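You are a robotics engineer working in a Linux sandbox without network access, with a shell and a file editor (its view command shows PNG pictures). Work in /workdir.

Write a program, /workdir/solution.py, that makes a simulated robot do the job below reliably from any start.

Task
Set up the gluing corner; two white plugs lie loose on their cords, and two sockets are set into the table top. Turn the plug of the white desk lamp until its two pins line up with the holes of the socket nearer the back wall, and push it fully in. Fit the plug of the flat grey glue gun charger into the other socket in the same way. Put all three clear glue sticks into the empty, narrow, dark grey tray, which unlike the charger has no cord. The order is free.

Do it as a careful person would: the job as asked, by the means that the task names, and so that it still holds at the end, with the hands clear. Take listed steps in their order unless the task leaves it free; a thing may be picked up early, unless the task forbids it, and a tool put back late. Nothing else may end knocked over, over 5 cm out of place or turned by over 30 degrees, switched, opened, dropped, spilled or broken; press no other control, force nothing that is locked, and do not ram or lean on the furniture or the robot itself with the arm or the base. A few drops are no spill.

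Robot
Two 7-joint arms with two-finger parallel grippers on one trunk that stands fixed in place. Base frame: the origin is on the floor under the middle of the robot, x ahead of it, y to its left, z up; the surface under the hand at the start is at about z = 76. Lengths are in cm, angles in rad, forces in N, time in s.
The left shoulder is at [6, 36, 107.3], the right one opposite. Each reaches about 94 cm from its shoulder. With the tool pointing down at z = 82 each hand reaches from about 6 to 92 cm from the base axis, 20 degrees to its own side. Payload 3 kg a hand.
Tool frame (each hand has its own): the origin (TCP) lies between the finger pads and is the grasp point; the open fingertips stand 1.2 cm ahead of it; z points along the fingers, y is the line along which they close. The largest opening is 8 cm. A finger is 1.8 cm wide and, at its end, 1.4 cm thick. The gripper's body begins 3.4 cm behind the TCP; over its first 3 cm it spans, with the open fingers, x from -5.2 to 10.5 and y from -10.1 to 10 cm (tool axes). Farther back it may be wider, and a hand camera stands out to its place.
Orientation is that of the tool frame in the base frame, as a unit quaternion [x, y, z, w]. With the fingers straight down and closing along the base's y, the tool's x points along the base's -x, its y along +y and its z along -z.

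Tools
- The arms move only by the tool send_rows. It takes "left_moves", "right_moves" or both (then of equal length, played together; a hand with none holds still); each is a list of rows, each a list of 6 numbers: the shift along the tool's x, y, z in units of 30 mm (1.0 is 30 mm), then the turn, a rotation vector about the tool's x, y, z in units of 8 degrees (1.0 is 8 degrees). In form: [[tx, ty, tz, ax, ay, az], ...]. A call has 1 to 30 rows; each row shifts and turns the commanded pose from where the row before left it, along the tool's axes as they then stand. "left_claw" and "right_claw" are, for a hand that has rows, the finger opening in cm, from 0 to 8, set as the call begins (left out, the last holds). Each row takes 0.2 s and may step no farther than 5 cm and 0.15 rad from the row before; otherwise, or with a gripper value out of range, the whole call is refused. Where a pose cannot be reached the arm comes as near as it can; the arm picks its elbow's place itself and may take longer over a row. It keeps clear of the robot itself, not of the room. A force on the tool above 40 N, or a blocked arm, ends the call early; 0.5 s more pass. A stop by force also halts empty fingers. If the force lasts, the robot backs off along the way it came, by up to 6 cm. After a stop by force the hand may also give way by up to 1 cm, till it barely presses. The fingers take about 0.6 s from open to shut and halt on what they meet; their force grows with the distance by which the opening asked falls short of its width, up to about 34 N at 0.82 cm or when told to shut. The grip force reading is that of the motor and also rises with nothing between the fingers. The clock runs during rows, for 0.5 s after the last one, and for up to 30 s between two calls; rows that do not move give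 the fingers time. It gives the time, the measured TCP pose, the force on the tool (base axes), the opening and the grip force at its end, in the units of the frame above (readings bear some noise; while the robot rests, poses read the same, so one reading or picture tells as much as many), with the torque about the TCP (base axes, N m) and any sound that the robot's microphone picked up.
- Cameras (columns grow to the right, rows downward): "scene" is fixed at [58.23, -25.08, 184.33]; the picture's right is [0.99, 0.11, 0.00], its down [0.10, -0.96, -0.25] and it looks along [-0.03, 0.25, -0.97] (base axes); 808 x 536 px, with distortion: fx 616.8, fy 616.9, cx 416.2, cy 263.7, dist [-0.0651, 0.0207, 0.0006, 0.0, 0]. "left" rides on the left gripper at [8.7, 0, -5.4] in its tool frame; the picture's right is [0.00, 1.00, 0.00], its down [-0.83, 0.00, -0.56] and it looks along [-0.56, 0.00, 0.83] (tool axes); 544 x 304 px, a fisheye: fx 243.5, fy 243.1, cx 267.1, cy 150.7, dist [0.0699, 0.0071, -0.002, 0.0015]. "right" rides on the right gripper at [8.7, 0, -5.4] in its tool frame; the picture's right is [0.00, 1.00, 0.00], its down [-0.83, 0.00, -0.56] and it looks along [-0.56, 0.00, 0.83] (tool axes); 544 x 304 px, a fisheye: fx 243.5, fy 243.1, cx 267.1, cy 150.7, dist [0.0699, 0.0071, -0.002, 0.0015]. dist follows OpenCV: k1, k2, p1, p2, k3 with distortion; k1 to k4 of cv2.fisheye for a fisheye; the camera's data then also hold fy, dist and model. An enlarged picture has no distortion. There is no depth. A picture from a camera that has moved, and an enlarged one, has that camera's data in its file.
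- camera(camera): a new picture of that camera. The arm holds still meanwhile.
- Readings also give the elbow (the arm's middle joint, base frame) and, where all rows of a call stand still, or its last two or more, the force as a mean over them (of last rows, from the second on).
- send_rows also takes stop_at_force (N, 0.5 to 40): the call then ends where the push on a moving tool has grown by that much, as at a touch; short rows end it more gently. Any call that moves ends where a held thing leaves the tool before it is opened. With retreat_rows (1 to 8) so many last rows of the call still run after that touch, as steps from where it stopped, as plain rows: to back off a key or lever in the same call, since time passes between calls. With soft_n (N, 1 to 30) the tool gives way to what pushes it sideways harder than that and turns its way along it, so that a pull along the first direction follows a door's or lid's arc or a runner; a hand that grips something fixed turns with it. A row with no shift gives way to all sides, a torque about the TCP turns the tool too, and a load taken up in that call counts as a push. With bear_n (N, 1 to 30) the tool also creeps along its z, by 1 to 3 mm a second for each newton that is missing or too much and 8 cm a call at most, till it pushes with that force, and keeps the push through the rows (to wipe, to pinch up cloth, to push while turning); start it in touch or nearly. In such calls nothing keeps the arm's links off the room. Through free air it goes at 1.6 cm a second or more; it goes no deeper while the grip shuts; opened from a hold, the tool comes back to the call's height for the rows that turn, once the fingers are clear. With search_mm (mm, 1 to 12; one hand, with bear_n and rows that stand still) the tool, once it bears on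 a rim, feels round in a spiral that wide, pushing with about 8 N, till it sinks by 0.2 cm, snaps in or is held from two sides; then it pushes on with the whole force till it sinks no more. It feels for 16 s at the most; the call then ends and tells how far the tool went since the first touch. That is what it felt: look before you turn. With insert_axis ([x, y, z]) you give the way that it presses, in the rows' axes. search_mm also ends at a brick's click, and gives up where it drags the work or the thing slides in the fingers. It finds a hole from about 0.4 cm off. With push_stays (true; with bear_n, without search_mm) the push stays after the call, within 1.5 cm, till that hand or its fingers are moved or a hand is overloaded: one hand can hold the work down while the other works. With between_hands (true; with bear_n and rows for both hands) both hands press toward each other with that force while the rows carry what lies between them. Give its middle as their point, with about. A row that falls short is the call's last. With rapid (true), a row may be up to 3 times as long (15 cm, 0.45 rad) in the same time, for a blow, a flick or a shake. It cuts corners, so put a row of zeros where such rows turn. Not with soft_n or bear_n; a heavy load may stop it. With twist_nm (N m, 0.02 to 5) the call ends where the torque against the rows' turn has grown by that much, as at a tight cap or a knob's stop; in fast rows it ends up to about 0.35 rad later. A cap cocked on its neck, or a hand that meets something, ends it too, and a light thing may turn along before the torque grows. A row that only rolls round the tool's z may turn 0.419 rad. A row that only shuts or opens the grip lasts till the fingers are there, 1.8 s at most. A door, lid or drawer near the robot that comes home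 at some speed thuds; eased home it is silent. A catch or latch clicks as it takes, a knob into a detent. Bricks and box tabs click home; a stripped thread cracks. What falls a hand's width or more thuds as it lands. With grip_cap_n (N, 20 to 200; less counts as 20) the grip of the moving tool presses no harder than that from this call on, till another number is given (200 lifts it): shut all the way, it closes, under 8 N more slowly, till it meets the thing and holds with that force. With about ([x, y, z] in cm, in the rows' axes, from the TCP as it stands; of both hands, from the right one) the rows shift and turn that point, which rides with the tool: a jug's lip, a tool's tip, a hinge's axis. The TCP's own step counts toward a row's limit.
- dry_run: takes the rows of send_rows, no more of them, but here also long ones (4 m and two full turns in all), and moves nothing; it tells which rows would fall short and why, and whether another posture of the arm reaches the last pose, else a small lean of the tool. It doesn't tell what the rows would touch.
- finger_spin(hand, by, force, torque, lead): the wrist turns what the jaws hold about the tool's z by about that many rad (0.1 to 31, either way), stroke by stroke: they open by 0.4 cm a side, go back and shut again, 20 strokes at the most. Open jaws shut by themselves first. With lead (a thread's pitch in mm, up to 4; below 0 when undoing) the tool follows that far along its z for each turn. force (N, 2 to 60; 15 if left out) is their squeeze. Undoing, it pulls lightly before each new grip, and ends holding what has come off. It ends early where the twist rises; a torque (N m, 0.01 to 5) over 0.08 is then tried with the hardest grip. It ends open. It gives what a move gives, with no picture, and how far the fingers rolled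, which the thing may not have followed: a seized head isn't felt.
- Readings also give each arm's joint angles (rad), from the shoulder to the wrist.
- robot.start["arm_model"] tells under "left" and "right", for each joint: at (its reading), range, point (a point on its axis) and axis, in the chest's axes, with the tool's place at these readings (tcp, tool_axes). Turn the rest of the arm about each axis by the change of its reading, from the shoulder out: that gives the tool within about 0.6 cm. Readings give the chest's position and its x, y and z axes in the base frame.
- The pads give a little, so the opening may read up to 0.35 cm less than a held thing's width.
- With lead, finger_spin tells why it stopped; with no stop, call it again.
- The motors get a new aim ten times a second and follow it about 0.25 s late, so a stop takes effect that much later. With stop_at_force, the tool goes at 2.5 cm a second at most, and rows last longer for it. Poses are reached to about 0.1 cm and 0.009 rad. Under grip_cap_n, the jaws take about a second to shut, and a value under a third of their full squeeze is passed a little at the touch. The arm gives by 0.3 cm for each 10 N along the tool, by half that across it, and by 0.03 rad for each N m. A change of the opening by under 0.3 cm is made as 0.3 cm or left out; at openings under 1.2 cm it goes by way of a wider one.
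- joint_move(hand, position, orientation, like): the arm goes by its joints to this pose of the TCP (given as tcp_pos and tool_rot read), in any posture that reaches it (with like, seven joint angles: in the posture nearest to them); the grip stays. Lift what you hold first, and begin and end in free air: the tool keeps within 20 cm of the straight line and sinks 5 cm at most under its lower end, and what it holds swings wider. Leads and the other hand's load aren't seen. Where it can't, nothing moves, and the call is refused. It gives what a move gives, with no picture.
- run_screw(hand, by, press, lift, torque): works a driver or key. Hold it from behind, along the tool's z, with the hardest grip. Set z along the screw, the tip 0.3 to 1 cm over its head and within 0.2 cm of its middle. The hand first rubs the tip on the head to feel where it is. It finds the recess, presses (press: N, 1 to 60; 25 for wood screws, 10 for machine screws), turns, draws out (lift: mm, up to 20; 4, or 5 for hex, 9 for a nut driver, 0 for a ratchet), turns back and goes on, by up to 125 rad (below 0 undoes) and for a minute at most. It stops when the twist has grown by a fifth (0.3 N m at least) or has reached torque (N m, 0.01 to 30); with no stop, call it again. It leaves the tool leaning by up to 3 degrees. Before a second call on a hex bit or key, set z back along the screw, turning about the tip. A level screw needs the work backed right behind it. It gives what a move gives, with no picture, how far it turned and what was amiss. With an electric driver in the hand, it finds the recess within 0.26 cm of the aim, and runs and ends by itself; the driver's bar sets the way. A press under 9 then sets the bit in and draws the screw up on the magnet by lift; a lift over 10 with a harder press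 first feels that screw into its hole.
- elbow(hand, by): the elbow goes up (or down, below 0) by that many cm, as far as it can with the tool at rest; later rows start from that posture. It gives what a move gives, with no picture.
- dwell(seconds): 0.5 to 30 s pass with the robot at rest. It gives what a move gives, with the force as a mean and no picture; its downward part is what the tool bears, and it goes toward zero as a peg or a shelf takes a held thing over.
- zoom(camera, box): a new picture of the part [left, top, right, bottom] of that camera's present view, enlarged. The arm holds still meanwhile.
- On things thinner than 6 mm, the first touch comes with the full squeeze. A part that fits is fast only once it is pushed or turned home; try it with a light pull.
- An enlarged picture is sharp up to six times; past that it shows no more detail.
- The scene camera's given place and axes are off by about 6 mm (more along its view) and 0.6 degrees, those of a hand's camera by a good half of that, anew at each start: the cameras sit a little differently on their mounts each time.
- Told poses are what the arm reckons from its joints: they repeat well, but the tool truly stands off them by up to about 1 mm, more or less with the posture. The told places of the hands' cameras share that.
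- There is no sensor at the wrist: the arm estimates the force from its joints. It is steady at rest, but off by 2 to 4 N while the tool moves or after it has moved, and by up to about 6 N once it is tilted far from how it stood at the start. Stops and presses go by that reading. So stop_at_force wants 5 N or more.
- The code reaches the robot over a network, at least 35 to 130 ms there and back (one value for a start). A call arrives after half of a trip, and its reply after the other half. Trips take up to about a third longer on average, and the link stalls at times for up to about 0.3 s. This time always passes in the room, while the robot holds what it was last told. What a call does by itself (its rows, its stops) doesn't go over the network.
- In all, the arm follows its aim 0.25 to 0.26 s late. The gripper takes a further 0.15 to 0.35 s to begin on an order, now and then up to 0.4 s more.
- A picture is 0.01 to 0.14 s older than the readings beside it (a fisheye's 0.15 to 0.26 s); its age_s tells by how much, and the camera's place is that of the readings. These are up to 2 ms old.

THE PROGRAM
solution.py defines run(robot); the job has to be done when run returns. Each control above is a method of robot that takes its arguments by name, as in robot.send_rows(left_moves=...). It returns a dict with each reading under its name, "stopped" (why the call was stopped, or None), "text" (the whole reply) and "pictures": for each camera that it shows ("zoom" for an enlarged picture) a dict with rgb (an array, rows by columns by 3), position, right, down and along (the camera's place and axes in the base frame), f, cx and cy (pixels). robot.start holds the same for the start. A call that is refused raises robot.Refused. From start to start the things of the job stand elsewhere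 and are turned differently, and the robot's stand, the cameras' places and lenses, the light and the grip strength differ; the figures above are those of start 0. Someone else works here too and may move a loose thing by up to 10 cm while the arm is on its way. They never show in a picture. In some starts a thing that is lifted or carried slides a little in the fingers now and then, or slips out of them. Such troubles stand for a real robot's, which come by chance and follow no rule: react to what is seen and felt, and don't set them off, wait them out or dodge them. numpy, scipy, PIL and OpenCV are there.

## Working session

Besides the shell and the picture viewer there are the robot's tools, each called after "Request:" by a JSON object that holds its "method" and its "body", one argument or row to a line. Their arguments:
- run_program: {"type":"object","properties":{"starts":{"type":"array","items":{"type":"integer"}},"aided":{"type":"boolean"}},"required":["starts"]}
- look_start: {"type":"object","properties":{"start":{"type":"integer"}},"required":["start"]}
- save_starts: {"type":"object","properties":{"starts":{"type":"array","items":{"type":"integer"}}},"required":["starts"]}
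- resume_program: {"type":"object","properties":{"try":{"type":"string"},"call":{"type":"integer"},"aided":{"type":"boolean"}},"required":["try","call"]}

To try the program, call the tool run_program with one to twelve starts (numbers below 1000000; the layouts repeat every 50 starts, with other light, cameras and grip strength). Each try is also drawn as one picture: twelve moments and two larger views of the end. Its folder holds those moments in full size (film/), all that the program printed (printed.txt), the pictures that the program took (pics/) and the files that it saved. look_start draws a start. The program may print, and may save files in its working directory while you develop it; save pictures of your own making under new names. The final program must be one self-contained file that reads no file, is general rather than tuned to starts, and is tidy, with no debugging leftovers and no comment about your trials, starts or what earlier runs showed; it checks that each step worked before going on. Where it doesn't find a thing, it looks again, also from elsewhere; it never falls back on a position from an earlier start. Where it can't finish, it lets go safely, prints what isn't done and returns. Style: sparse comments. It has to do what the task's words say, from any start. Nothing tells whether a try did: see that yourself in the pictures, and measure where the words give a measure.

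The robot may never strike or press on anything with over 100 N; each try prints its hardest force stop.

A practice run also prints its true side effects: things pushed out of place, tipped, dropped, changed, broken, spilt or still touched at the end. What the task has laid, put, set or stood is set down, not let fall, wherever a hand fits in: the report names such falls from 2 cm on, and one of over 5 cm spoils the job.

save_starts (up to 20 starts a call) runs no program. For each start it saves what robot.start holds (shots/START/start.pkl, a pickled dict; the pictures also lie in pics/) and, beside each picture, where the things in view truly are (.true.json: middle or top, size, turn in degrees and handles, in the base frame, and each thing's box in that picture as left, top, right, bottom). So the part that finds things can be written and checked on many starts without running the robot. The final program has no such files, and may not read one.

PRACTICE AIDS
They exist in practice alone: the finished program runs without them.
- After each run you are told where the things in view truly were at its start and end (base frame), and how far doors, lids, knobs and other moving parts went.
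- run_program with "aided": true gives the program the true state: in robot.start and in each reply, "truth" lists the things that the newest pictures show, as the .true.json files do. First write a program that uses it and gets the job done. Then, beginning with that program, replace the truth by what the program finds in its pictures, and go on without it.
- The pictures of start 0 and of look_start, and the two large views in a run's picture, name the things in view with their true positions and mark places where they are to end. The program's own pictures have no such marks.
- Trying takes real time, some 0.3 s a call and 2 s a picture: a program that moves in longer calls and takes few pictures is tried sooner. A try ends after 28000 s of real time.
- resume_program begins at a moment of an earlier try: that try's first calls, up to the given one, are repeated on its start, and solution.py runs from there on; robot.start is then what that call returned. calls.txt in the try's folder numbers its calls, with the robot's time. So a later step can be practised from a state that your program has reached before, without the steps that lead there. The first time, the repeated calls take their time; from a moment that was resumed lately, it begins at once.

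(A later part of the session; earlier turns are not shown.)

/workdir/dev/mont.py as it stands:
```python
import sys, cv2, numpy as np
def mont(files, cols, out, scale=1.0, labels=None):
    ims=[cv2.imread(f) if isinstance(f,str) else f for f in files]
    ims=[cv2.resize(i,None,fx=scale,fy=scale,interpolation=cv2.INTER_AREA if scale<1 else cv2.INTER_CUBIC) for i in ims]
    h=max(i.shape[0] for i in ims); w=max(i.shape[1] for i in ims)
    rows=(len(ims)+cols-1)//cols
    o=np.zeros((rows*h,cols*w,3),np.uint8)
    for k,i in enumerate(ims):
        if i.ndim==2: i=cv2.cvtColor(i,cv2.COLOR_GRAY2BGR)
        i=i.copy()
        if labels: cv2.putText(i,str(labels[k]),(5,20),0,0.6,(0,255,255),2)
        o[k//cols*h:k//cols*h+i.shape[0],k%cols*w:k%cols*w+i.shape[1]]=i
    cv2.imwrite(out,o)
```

View /workdir/dev/m0.png

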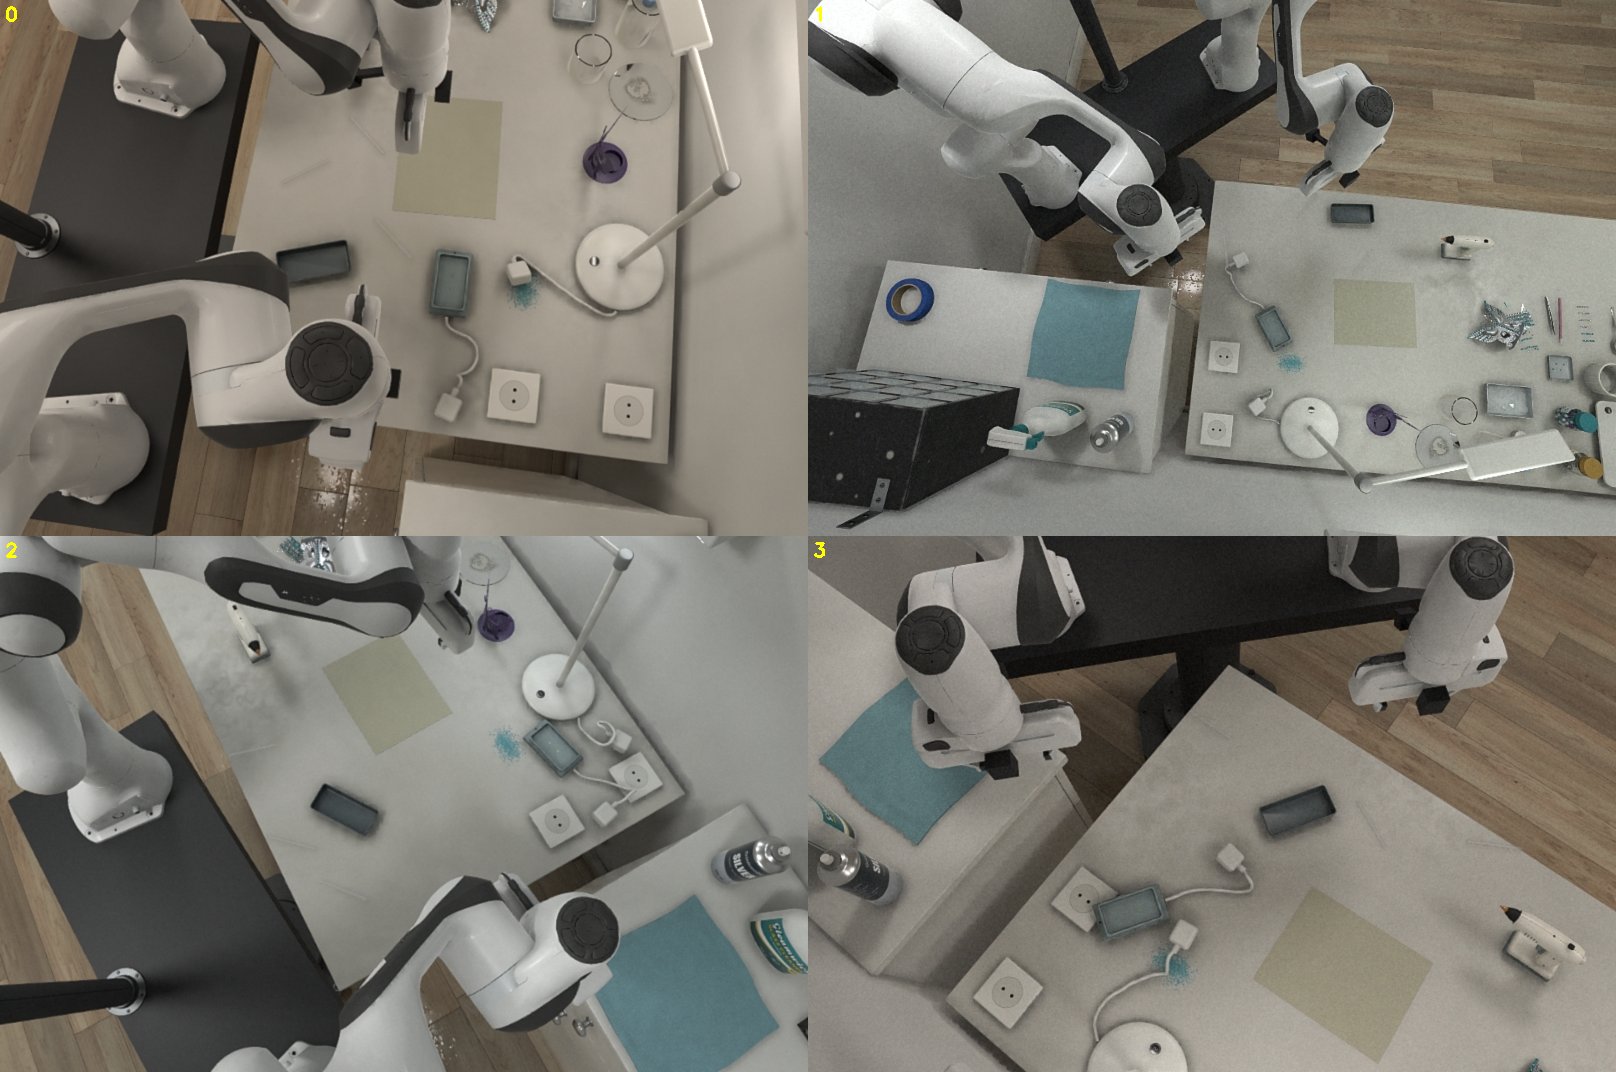

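View /workdir/dev/m4.png

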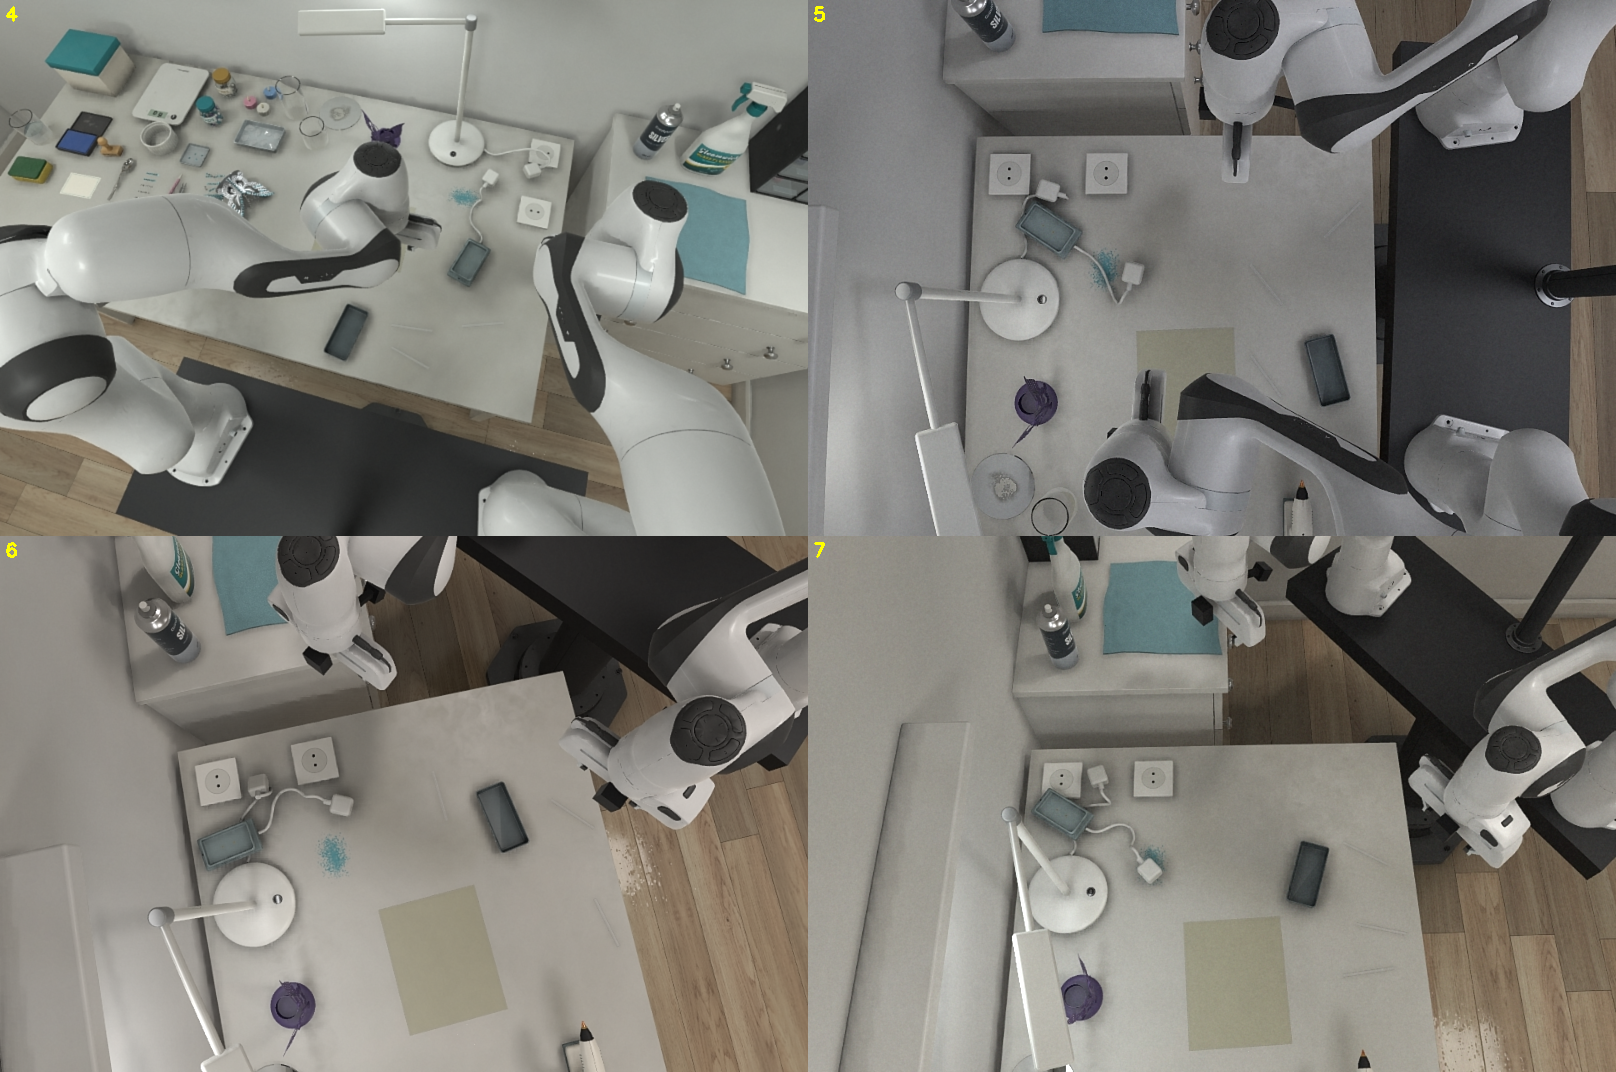

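View /workdir/dev/m8.png

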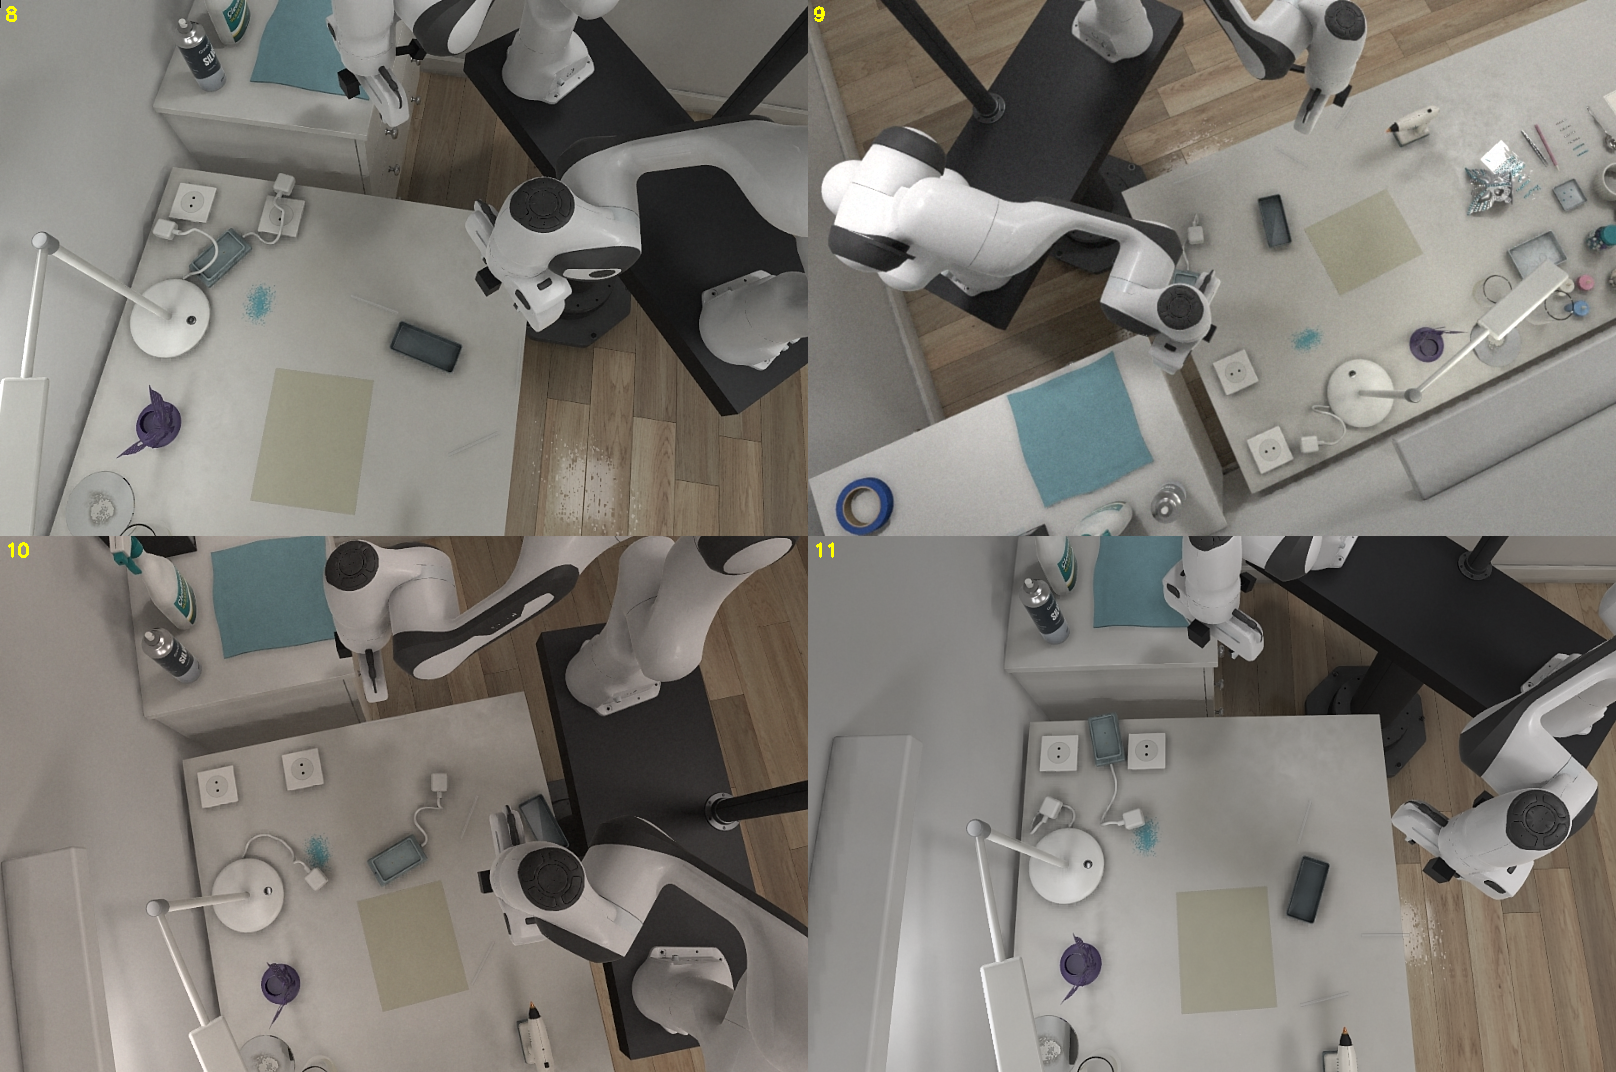

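Request:
{"method": "save_starts", "body": {
  "starts": [20,21,22,23,24,25,26,27,28,29,30,31,32,33,34,35,36,37,38,39]
}}

```text
shots/20: start.pkl, pics/000_scene.true.json, pics/000_right.true.json, pics/000_left.true.json
shots/21: start.pkl, pics/000_scene.true.json, pics/000_right.true.json, pics/000_left.true.json
shots/22: start.pkl, pics/000_scene.true.json, pics/000_right.true.json, pics/000_left.true.json
shots/23: start.pkl, pics/000_scene.true.json, pics/000_right.true.json, pics/000_left.true.json
shots/24: start.pkl, pics/000_scene.true.json, pics/000_right.true.json, pics/000_left.true.json
shots/25: start.pkl, pics/000_scene.true.json, pics/000_right.true.json, pics/000_left.true.json
shots/26: start.pkl, pics/000_scene.true.json, pics/000_right.true.json, pics/000_left.true.json
shots/27: start.pkl, pics/000_scene.true.json, pics/000_right.true.json, pics/000_left.true.json
shots/28: start.pkl, pics/000_scene.true.json, pics/000_right.true.json, pics/000_left.true.json
shots/29: start.pkl, pics/000_scene.true.json, pics/000_right.true.json, pics/000_left.true.json
shots/30: start.pkl, pics/000_scene.true.json, pics/000_right.true.json, pics/000_left.true.json
shots/31: start.pkl, pics/000_scene.true.json, pics/000_right.true.json, pics/000_left.true.json
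shots/32: start.pkl, pics/000_scene.true.json, pics/000_right.true.json, pics/000_left.true.json
shots/33: start.pkl, pics/000_scene.true.json, pics/000_right.true.json, pics/000_left.true.json
shots/34: start.pkl, pics/000_scene.true.json, pics/000_right.true.json, pics/000_left.true.json
shots/35: start.pkl, pics/000_scene.true.json, pics/000_right.true.json, pics/000_left.true.json
shots/36: start.pkl, pics/000_scene.true.json, pics/000_right.true.json, pics/000_left.true.json
shots/37: start.pkl, pics/000_scene.true.json, pics/000_right.true.json, pics/000_left.true.json
shots/38: start.pkl, pics/000_scene.true.json, pics/000_right.true.json, pics/000_left.true.json
shots/39: start.pkl, pics/000_scene.true.json, pics/000_right.true.json, pics/000_left.true.json
```

Request:
{"method": "save_starts", "body": {
  "starts": [40,41,42,43,44,45,46,47,48,49]
}}

```text
shots/40: start.pkl, pics/000_scene.true.json, pics/000_right.true.json, pics/000_left.true.json
shots/41: start.pkl, pics/000_scene.true.json, pics/000_right.true.json, pics/000_left.true.json
shots/42: start.pkl, pics/000_scene.true.json, pics/000_right.true.json, pics/000_left.true.json
shots/43: start.pkl, pics/000_scene.true.json, pics/000_right.true.json, pics/000_left.true.json
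shots/44: start.pkl, pics/000_scene.true.json, pics/000_right.true.json, pics/000_left.true.json
shots/45: start.pkl, pics/000_scene.true.json, pics/000_right.true.json, pics/000_left.true.json
shots/46: start.pkl, pics/000_scene.true.json, pics/000_right.true.json, pics/000_left.true.json
shots/47: start.pkl, pics/000_scene.true.json, pics/000_right.true.json, pics/000_left.true.json
shots/48: start.pkl, pics/000_scene.true.json, pics/000_right.true.json, pics/000_left.true.json
shots/49: start.pkl, pics/000_scene.true.json, pics/000_right.true.json, pics/000_left.true.json
```

```bash
cd /workdir; cat > dev/lib.py <<'E'
import json, pickle, numpy as np, cv2
def load(i):
    d=pickle.load(open(f'/workdir/shots/{i}/start.pkl','rb'))
    T={}
    for c in ['scene','left','right']:
        for t in json.load(open(f'/workdir/shots/{i}/pics/000_{c}.true.json'))['things']:
            key=(t['name'],tuple(t.get('centre',t.get('top'))))
            T[key]=t
    return d,list(T.values())
def project(p,P):
    P=np.asarray(P,float)
    d=P-np.asarray(p['position'])
    x=d@np.asarray(p['right']); y=d@np.asarray(p['down']); z=d@np.asarray(p['along'])
    m=p.get('model')
    k=p.get('dist')
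    if m=='fisheye':
        r=np.hypot(x,y); th=np.arctan2(r,z)
        td=th*(1+k[0]*th**2+k[1]*th**4+k[2]*th**6+k[3]*th**8)
        s=td/np.maximum(r,1e-9); a=x*s; b=y*s
    else:
        a=x/z; b=y/z
        if m=='radial':
            r2=a*a+b*b; g=1+k[0]*r2+k[1]*r2**2+k[4]*r2**3
            a,b=a*g+2*k[2]*a*b+k[3]*(r2+2*a*a), b*g+k[2]*(r2+2*b*b)+2*k[3]*a*b
    return np.stack([p['f']*a+p['cx'],p.get('fy',p['f'])*b+p['cy']],-1)
def frame(T):
    s=sorted([t for t in T if t['name']=='socket'],key=lambda t:t['centre'][0])
    a=np.array(s[0]['centre'][:2]); b=np.array(s[1]['centre'][:2])
    u=(b-a)/np.linalg.norm(b-a); v=np.array([-u[1],u[0]])
    return b,u,v
def topview(p,o,u,v,ur,vr,res,z=76):
    U,V=np.meshgrid(np.arange(ur[1],ur[0],-res),np.arange(vr[1],vr[0],-res),indexing='ij')
    P=np.dstack([o[0]+U*u[0]+V*v[0],o[1]+U*u[1]+V*v[1],np.full_like(U,z)])
    q=project(p,P).astype(np.float32)
    return cv2.remap(p['rgb'][...,::-1],q[...,0],q[...,1],cv2.INTER_CUBIC)
E
python3 - <<'E'
import sys; sys.path.insert(0,'/workdir/dev')
from lib import *
for i in range(40):
    d,T=load(i)
    o,u,v=frame(T)
    f=lambda c:np.round([(np.array(c[:2])-o)@u,(np.array(c[:2])-o)@v],1).tolist()
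    ang=np.degrees(np.arctan2(u[1],u[0]))
    g=lambda n:[t for t in T if t['name']==n and 'centre' in t]
    s=f"{i} ang {ang:.0f} far {o} d={np.linalg.norm(o-[6,-36]):.0f} base {f([0,0])}"
    for n in ['craft lamp plug','glue gun charger plug','glue gun charger','glue stick tray']:
        for t in g(n): s+=f" | {f(t['centre'])} t{t['tilt']}"
    print(s, np.round(d['pictures']['scene']['position']), round(d['pictures']['scene']['f']))
E
```

```text
0 ang -1 far [ 93.9 -20. ] d=89 base [-94.4, 17.6] | [-20.8, 20.4] t36 | [-30.4, -3.5] t1 | [-32.5, 18.0] t0 | [-57.1, 18.4] t0 [ 58. -25. 184.] 617
1 ang -41 far [ 94.3 -35.6] d=88 base [-94.4, -35.4] | [-7.4, 9.9] t9 | [-47.2, 2.4] t12 | [-28.6, 13.5] t0 | [-65.2, 34.7] t0 [ 77. -20. 182.] 364
2 ang -7 far [ 90.9 -24.3] d=86 base [-93.1, 13.8] | [0.4, 7.7] t1 | [-11.3, -3.6] t1 [ 33. -27. 184.] 550
3 ang -47 far [ 82.1 -46.8] d=77 base [-90.4, -27.6] | [-24.7, 17.8] t2 | [-39.8, 16.0] t14 | [-22.4, 8.1] t5 | [-54.4, 20.6] t0 [ 96. -13. 187.] 646
4 ang 1 far [ 95.6 -26. ] d=90 base [-95.3, 27.0] | [-8.4, 3.0] t2 | [-13.6, 13.3] t9 | [-38.0, 14.0] t0 | [-63.1, 38.4] t0 [ 14. -11. 181.] 449
5 ang 3 far [ 94.2 -15.9] d=90 base [-93.3, 20.7] | [-8.1, 3.9] t25 | [-25.6, 19.7] t8 | [-62.7, 38.2] t0 [ 50.   9. 188.] 581
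6 ang -40 far [ 90.3 -40. ] d=84 base [-94.8, -27.8] | [-8.2, 3.4] t34 | [-23.3, 10.2] t2 | [-53.0, 18.7] t0 [ 82.   3. 185.] 563
7 ang -38 far [ 91.2 -37.7] d=85 base [-95.0, -26.7] | [-8.2, 0.4] t0 | [-19.4, 21.3] t4 | [-50.8, 22.2] t0 [104.  32. 209.] 690
8 ang -40 far [ 88.3 -44.5] d=83 base [-96.2, -22.7] | [2.7, 7.7] t0 | [-19.1, -6.0] t3 | [-53.6, 22.7] t0 [ 74.  24. 182.] 556
9 ang -39 far [ 88.9 -44.1] d=83 base [-96.9, -21.6] | [2.3, 8.6] t0 | [-53.3, 4.6] t12 | [-41.7, -4.0] t0 | [-49.4, 24.1] t0 [ 73. -36. 220.] 593
10 ang 2 far [ 96.  -24.6] d=91 base [-95.2, 27.5] | [-18.8, 24.5] t1 | [-48.7, 9.2] t8 | [-36.4, 24.0] t0 | [-69.2, 22.9] t0 [ 55.   2. 191.] 520
11 ang -50 far [ 87.7 -46.6] d=82 base [-92.2, -36.9] | [0.3, 12.9] t7 | [-17.4, 15.9] t4 | [-10.5, -3.1] t1 | [-53.0, 31.3] t0 [ 94.   5. 183.] 508
12 ang -4 far [ 95.5 -23.7] d=90 base [-97.0, 16.8] | [-4.9, 12.6] t1 | [-39.5, -4.7] t8 | [-31.0, 6.8] t0 | [-58.4, 18.0] t0 [ 42.  -4. 190.] 450
13 ang -5 far [ 92.7 -30.1] d=87 base [-95.1, 21.4] | [-15.0, 14.2] t0 | [-44.1, 0.6] t6 | [-32.5, 18.0] t0 | [-48.4, 23.4] t0 [ 66. -34. 184.] 487
14 ang 2 far [ 93.6 -21.7] d=89 base [-92.9, 24.6] | [-20.6, 17.1] t36 | [-33.4, 8.1] t1 | [-32.5, 18.0] t0 | [-57.3, 30.2] t0 [ 22. -24. 185.] 538
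15 ang -44 far [ 80.3 -52.1] d=76 base [-94.1, -17.6] | [-22.9, 15.6] t3 | [-13.9, 8.3] t0 | [-32.5, 17.9] t0 | [-52.7, 18.2] t0 [ 96.  -9. 180.] 617
16 ang -40 far [ 90.5 -36. ] d=84 base [-92.5, -30.6] | [-18.9, 13.5] t23 | [-39.3, 4.6] t0 | [-28.5, 18.4] t0 | [-48.4, 17.2] t0 [ 61. -18. 179.] 593
17 ang -4 far [ 90.4 -30.6] d=85 base [-92.1, 25.0] | [-24.8, 15.8] t2 | [-43.7, -1.3] t17 | [-34.8, 14.4] t1 | [-53.9, 16.9] t0 [ 54. -12. 190.] 354
18 ang -42 far [ 87.3 -38.3] d=81 base [-90.7, -29.5] | [-23.7, 16.0] t0 | [-10.2, 7.5] t1 | [-27.6, 7.1] t0 | [-49.4, 21.8] t0 [ 98. -10. 177.] 661
19 ang -39 far [ 84.2 -45.3] d=79 base [-94.0, -17.4] | [-9.0, 6.9] t4 | [-21.2, 15.1] t7 | [-40.7, 17.7] t0 | [-65.4, 29.3] t0 [ 68.  15. 185.] 550
20 ang 1 far [ 94.7 -23.8] d=90 base [-94.1, 26.2] | [-7.7, 3.4] t10 | [-19.8, 7.3] t2 | [-50.4, 20.3] t0 [ 60.   7. 181.] 598
21 ang -4 far [ 92.2 -21.2] d=87 base [-93.6, 14.0] | [-18.7, 17.3] t11 | [-10.9, -4.7] t1 | [-28.7, 9.9] t0 | [-53.9, 25.3] t0 [ 38. -13. 188.] 621
22 ang -3 far [ 91.1 -31. ] d=85 base [-92.6, 26.3] | [-10.7, 6.1] t1 | [-41.3, 6.4] t1 | [-32.5, 18.1] t0 | [-50.4, 17.5] t0 [ 24. -25. 180.] 503
23 ang -38 far [ 88.1 -34.3] d=82 base [-90.5, -27.4] | [-12.5, 7.1] t6 | [-42.4, 10.7] t0 | [-32.5, 18.0] t0 | [-50.0, 19.2] t0 [ 68.  -9. 182.] 554
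24 ang -40 far [ 83.1 -46.5] d=78 base [-93.7, -17.1] | [-20.2, 20.7] t0 | [-29.8, 6.9] t1 | [-32.5, 18.0] t0 | [-57.3, 40.6] t0 [ 83.   2. 219.] 690
25 ang -2 far [ 92.6 -30.1] d=87 base [-93.8, 26.3] | [-4.9, 11.4] t0 | [-25.0, 17.2] t6 | [-32.6, 18.0] t0 | [-53.7, 21.3] t0 [ 34.   2. 191.] 458
26 ang -40 far [ 87.6 -35.9] d=82 base [-90.3, -28.5] | [-6.0, 10.9] t3 | [-13.8, 0.5] t4 | [-57.0, 19.4] t0 [ 57. -11. 218.] 690
27 ang -6 far [ 93.7 -33.5] d=88 base [-96.8, 23.2] | [-15.3, 10.2] t0 | [-12.2, -6.1] t5 | [-18.6, -21.3] t3 | [-54.1, 18.8] t0 [ 55. -22. 188.] 377
28 ang -40 far [ 89.9 -46.9] d=85 base [-99.0, -21.8] | [-17.2, 24.3] t0 | [-51.1, 15.3] t13 | [-50.2, -0.5] t0 | [-52.0, 27.1] t0 [ 84.  11. 184.] 483
29 ang 2 far [ 95.9 -21.9] d=91 base [-95.2, 24.8] | [-7.2, 11.7] t1 | [-16.5, 6.3] t0 | [-32.5, 18.0] t0 | [-51.9, 18.6] t0 [ 81. -28. 180.] 406
30 ang -4 far [ 93.9 -20.8] d=89 base [-95.1, 14.5] | [-9.3, 12.0] t0 | [-36.1, -5.6] t1 | [-32.5, 18.0] t0 | [-50.9, 21.6] t0 [ 62. -11. 186.] 350
31 ang -4 far [ 94.3 -29.2] d=89 base [-96.2, 22.3] | [-17.0, 29.1] t2 | [-45.3, 1.1] t1 | [-32.5, 18.0] t0 | [-52.2, 18.1] t0 [ 51. -34. 187.] 552
32 ang -2 far [ 93.4 -16. ] d=90 base [-93.8, 13.1] | [3.7, 10.1] t2 | [-9.2, 5.9] t1 | [-20.9, 13.7] t0 [ 82.   0. 184.] 407
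33 ang -1 far [ 93.6 -34.4] d=88 base [-93.9, 33.4] | [-18.6, 25.2] t3 | [-42.1, -2.3] t6 | [-34.7, 9.8] t0 | [-65.1, 33.1] t0 [ 51.  10. 225.] 690
34 ang -46 far [ 92.3 -41.1] d=86 base [-93.5, -38.2] | [-19.4, 7.1] t15 | [-38.7, -0.8] t0 | [-32.4, 18.0] t0 | [-49.1, 19.7] t0 [104. -14. 181.] 569
35 ang -41 far [ 81.9 -47. ] d=77 base [-92.5, -19.0] | [0.5, 11.4] t0 | [-46.6, -1.7] t4 | [-32.3, 0.2] t0 | [-48.6, 21.9] t0 [ 90. -11. 183.] 562
36 ang -2 far [ 90.5 -26. ] d=85 base [-91.3, 23.2] | [-12.6, 2.6] t15 | [-15.7, 15.8] t0 | [-32.5, 18.0] t0 [ 55.  -0. 192.] 561
37 ang -41 far [ 88.  -37.5] d=82 base [-91.2, -28.8] | [-7.6, 1.5] t11 | [-19.0, 15.1] t7 | [-42.0, 12.4] t0 | [-64.2, 20.7] t0 [ 70. -16. 186.] 344
38 ang -38 far [ 90.  -37.8] d=84 base [-94.0, -26.2] | [-21.7, 22.4] t2 | [-19.2, 14.6] t1 | [-50.7, 20.3] t0 [ 84. -24. 181.] 410
39 ang -2 far [ 91.7 -24. ] d=87 base [-92.6, 20.2] | [-9.5, -0.7] t38 | [-18.4, 20.2] t0 [ 67. -17. 187.] 387
```

```bash
cd /workdir; python3 - <<'E'
import sys; sys.path.insert(0,'/workdir/dev')
from lib import *
from mont import mont
ims=[]
for i in range(50):
    d,T=load(i)
    o,u,v=frame(T)
    im=topview(d['pictures']['scene'],o,u,v,(-56,12),(-12,36),0.17,77)
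    ims.append(im)
mont(ims[:25],7,'dev/t0.png',1.0,list(range(25)))
mont(ims[25:],7,'dev/t1.png',1.0,list(range(25,50)))
E
```

```text
(no output)
```

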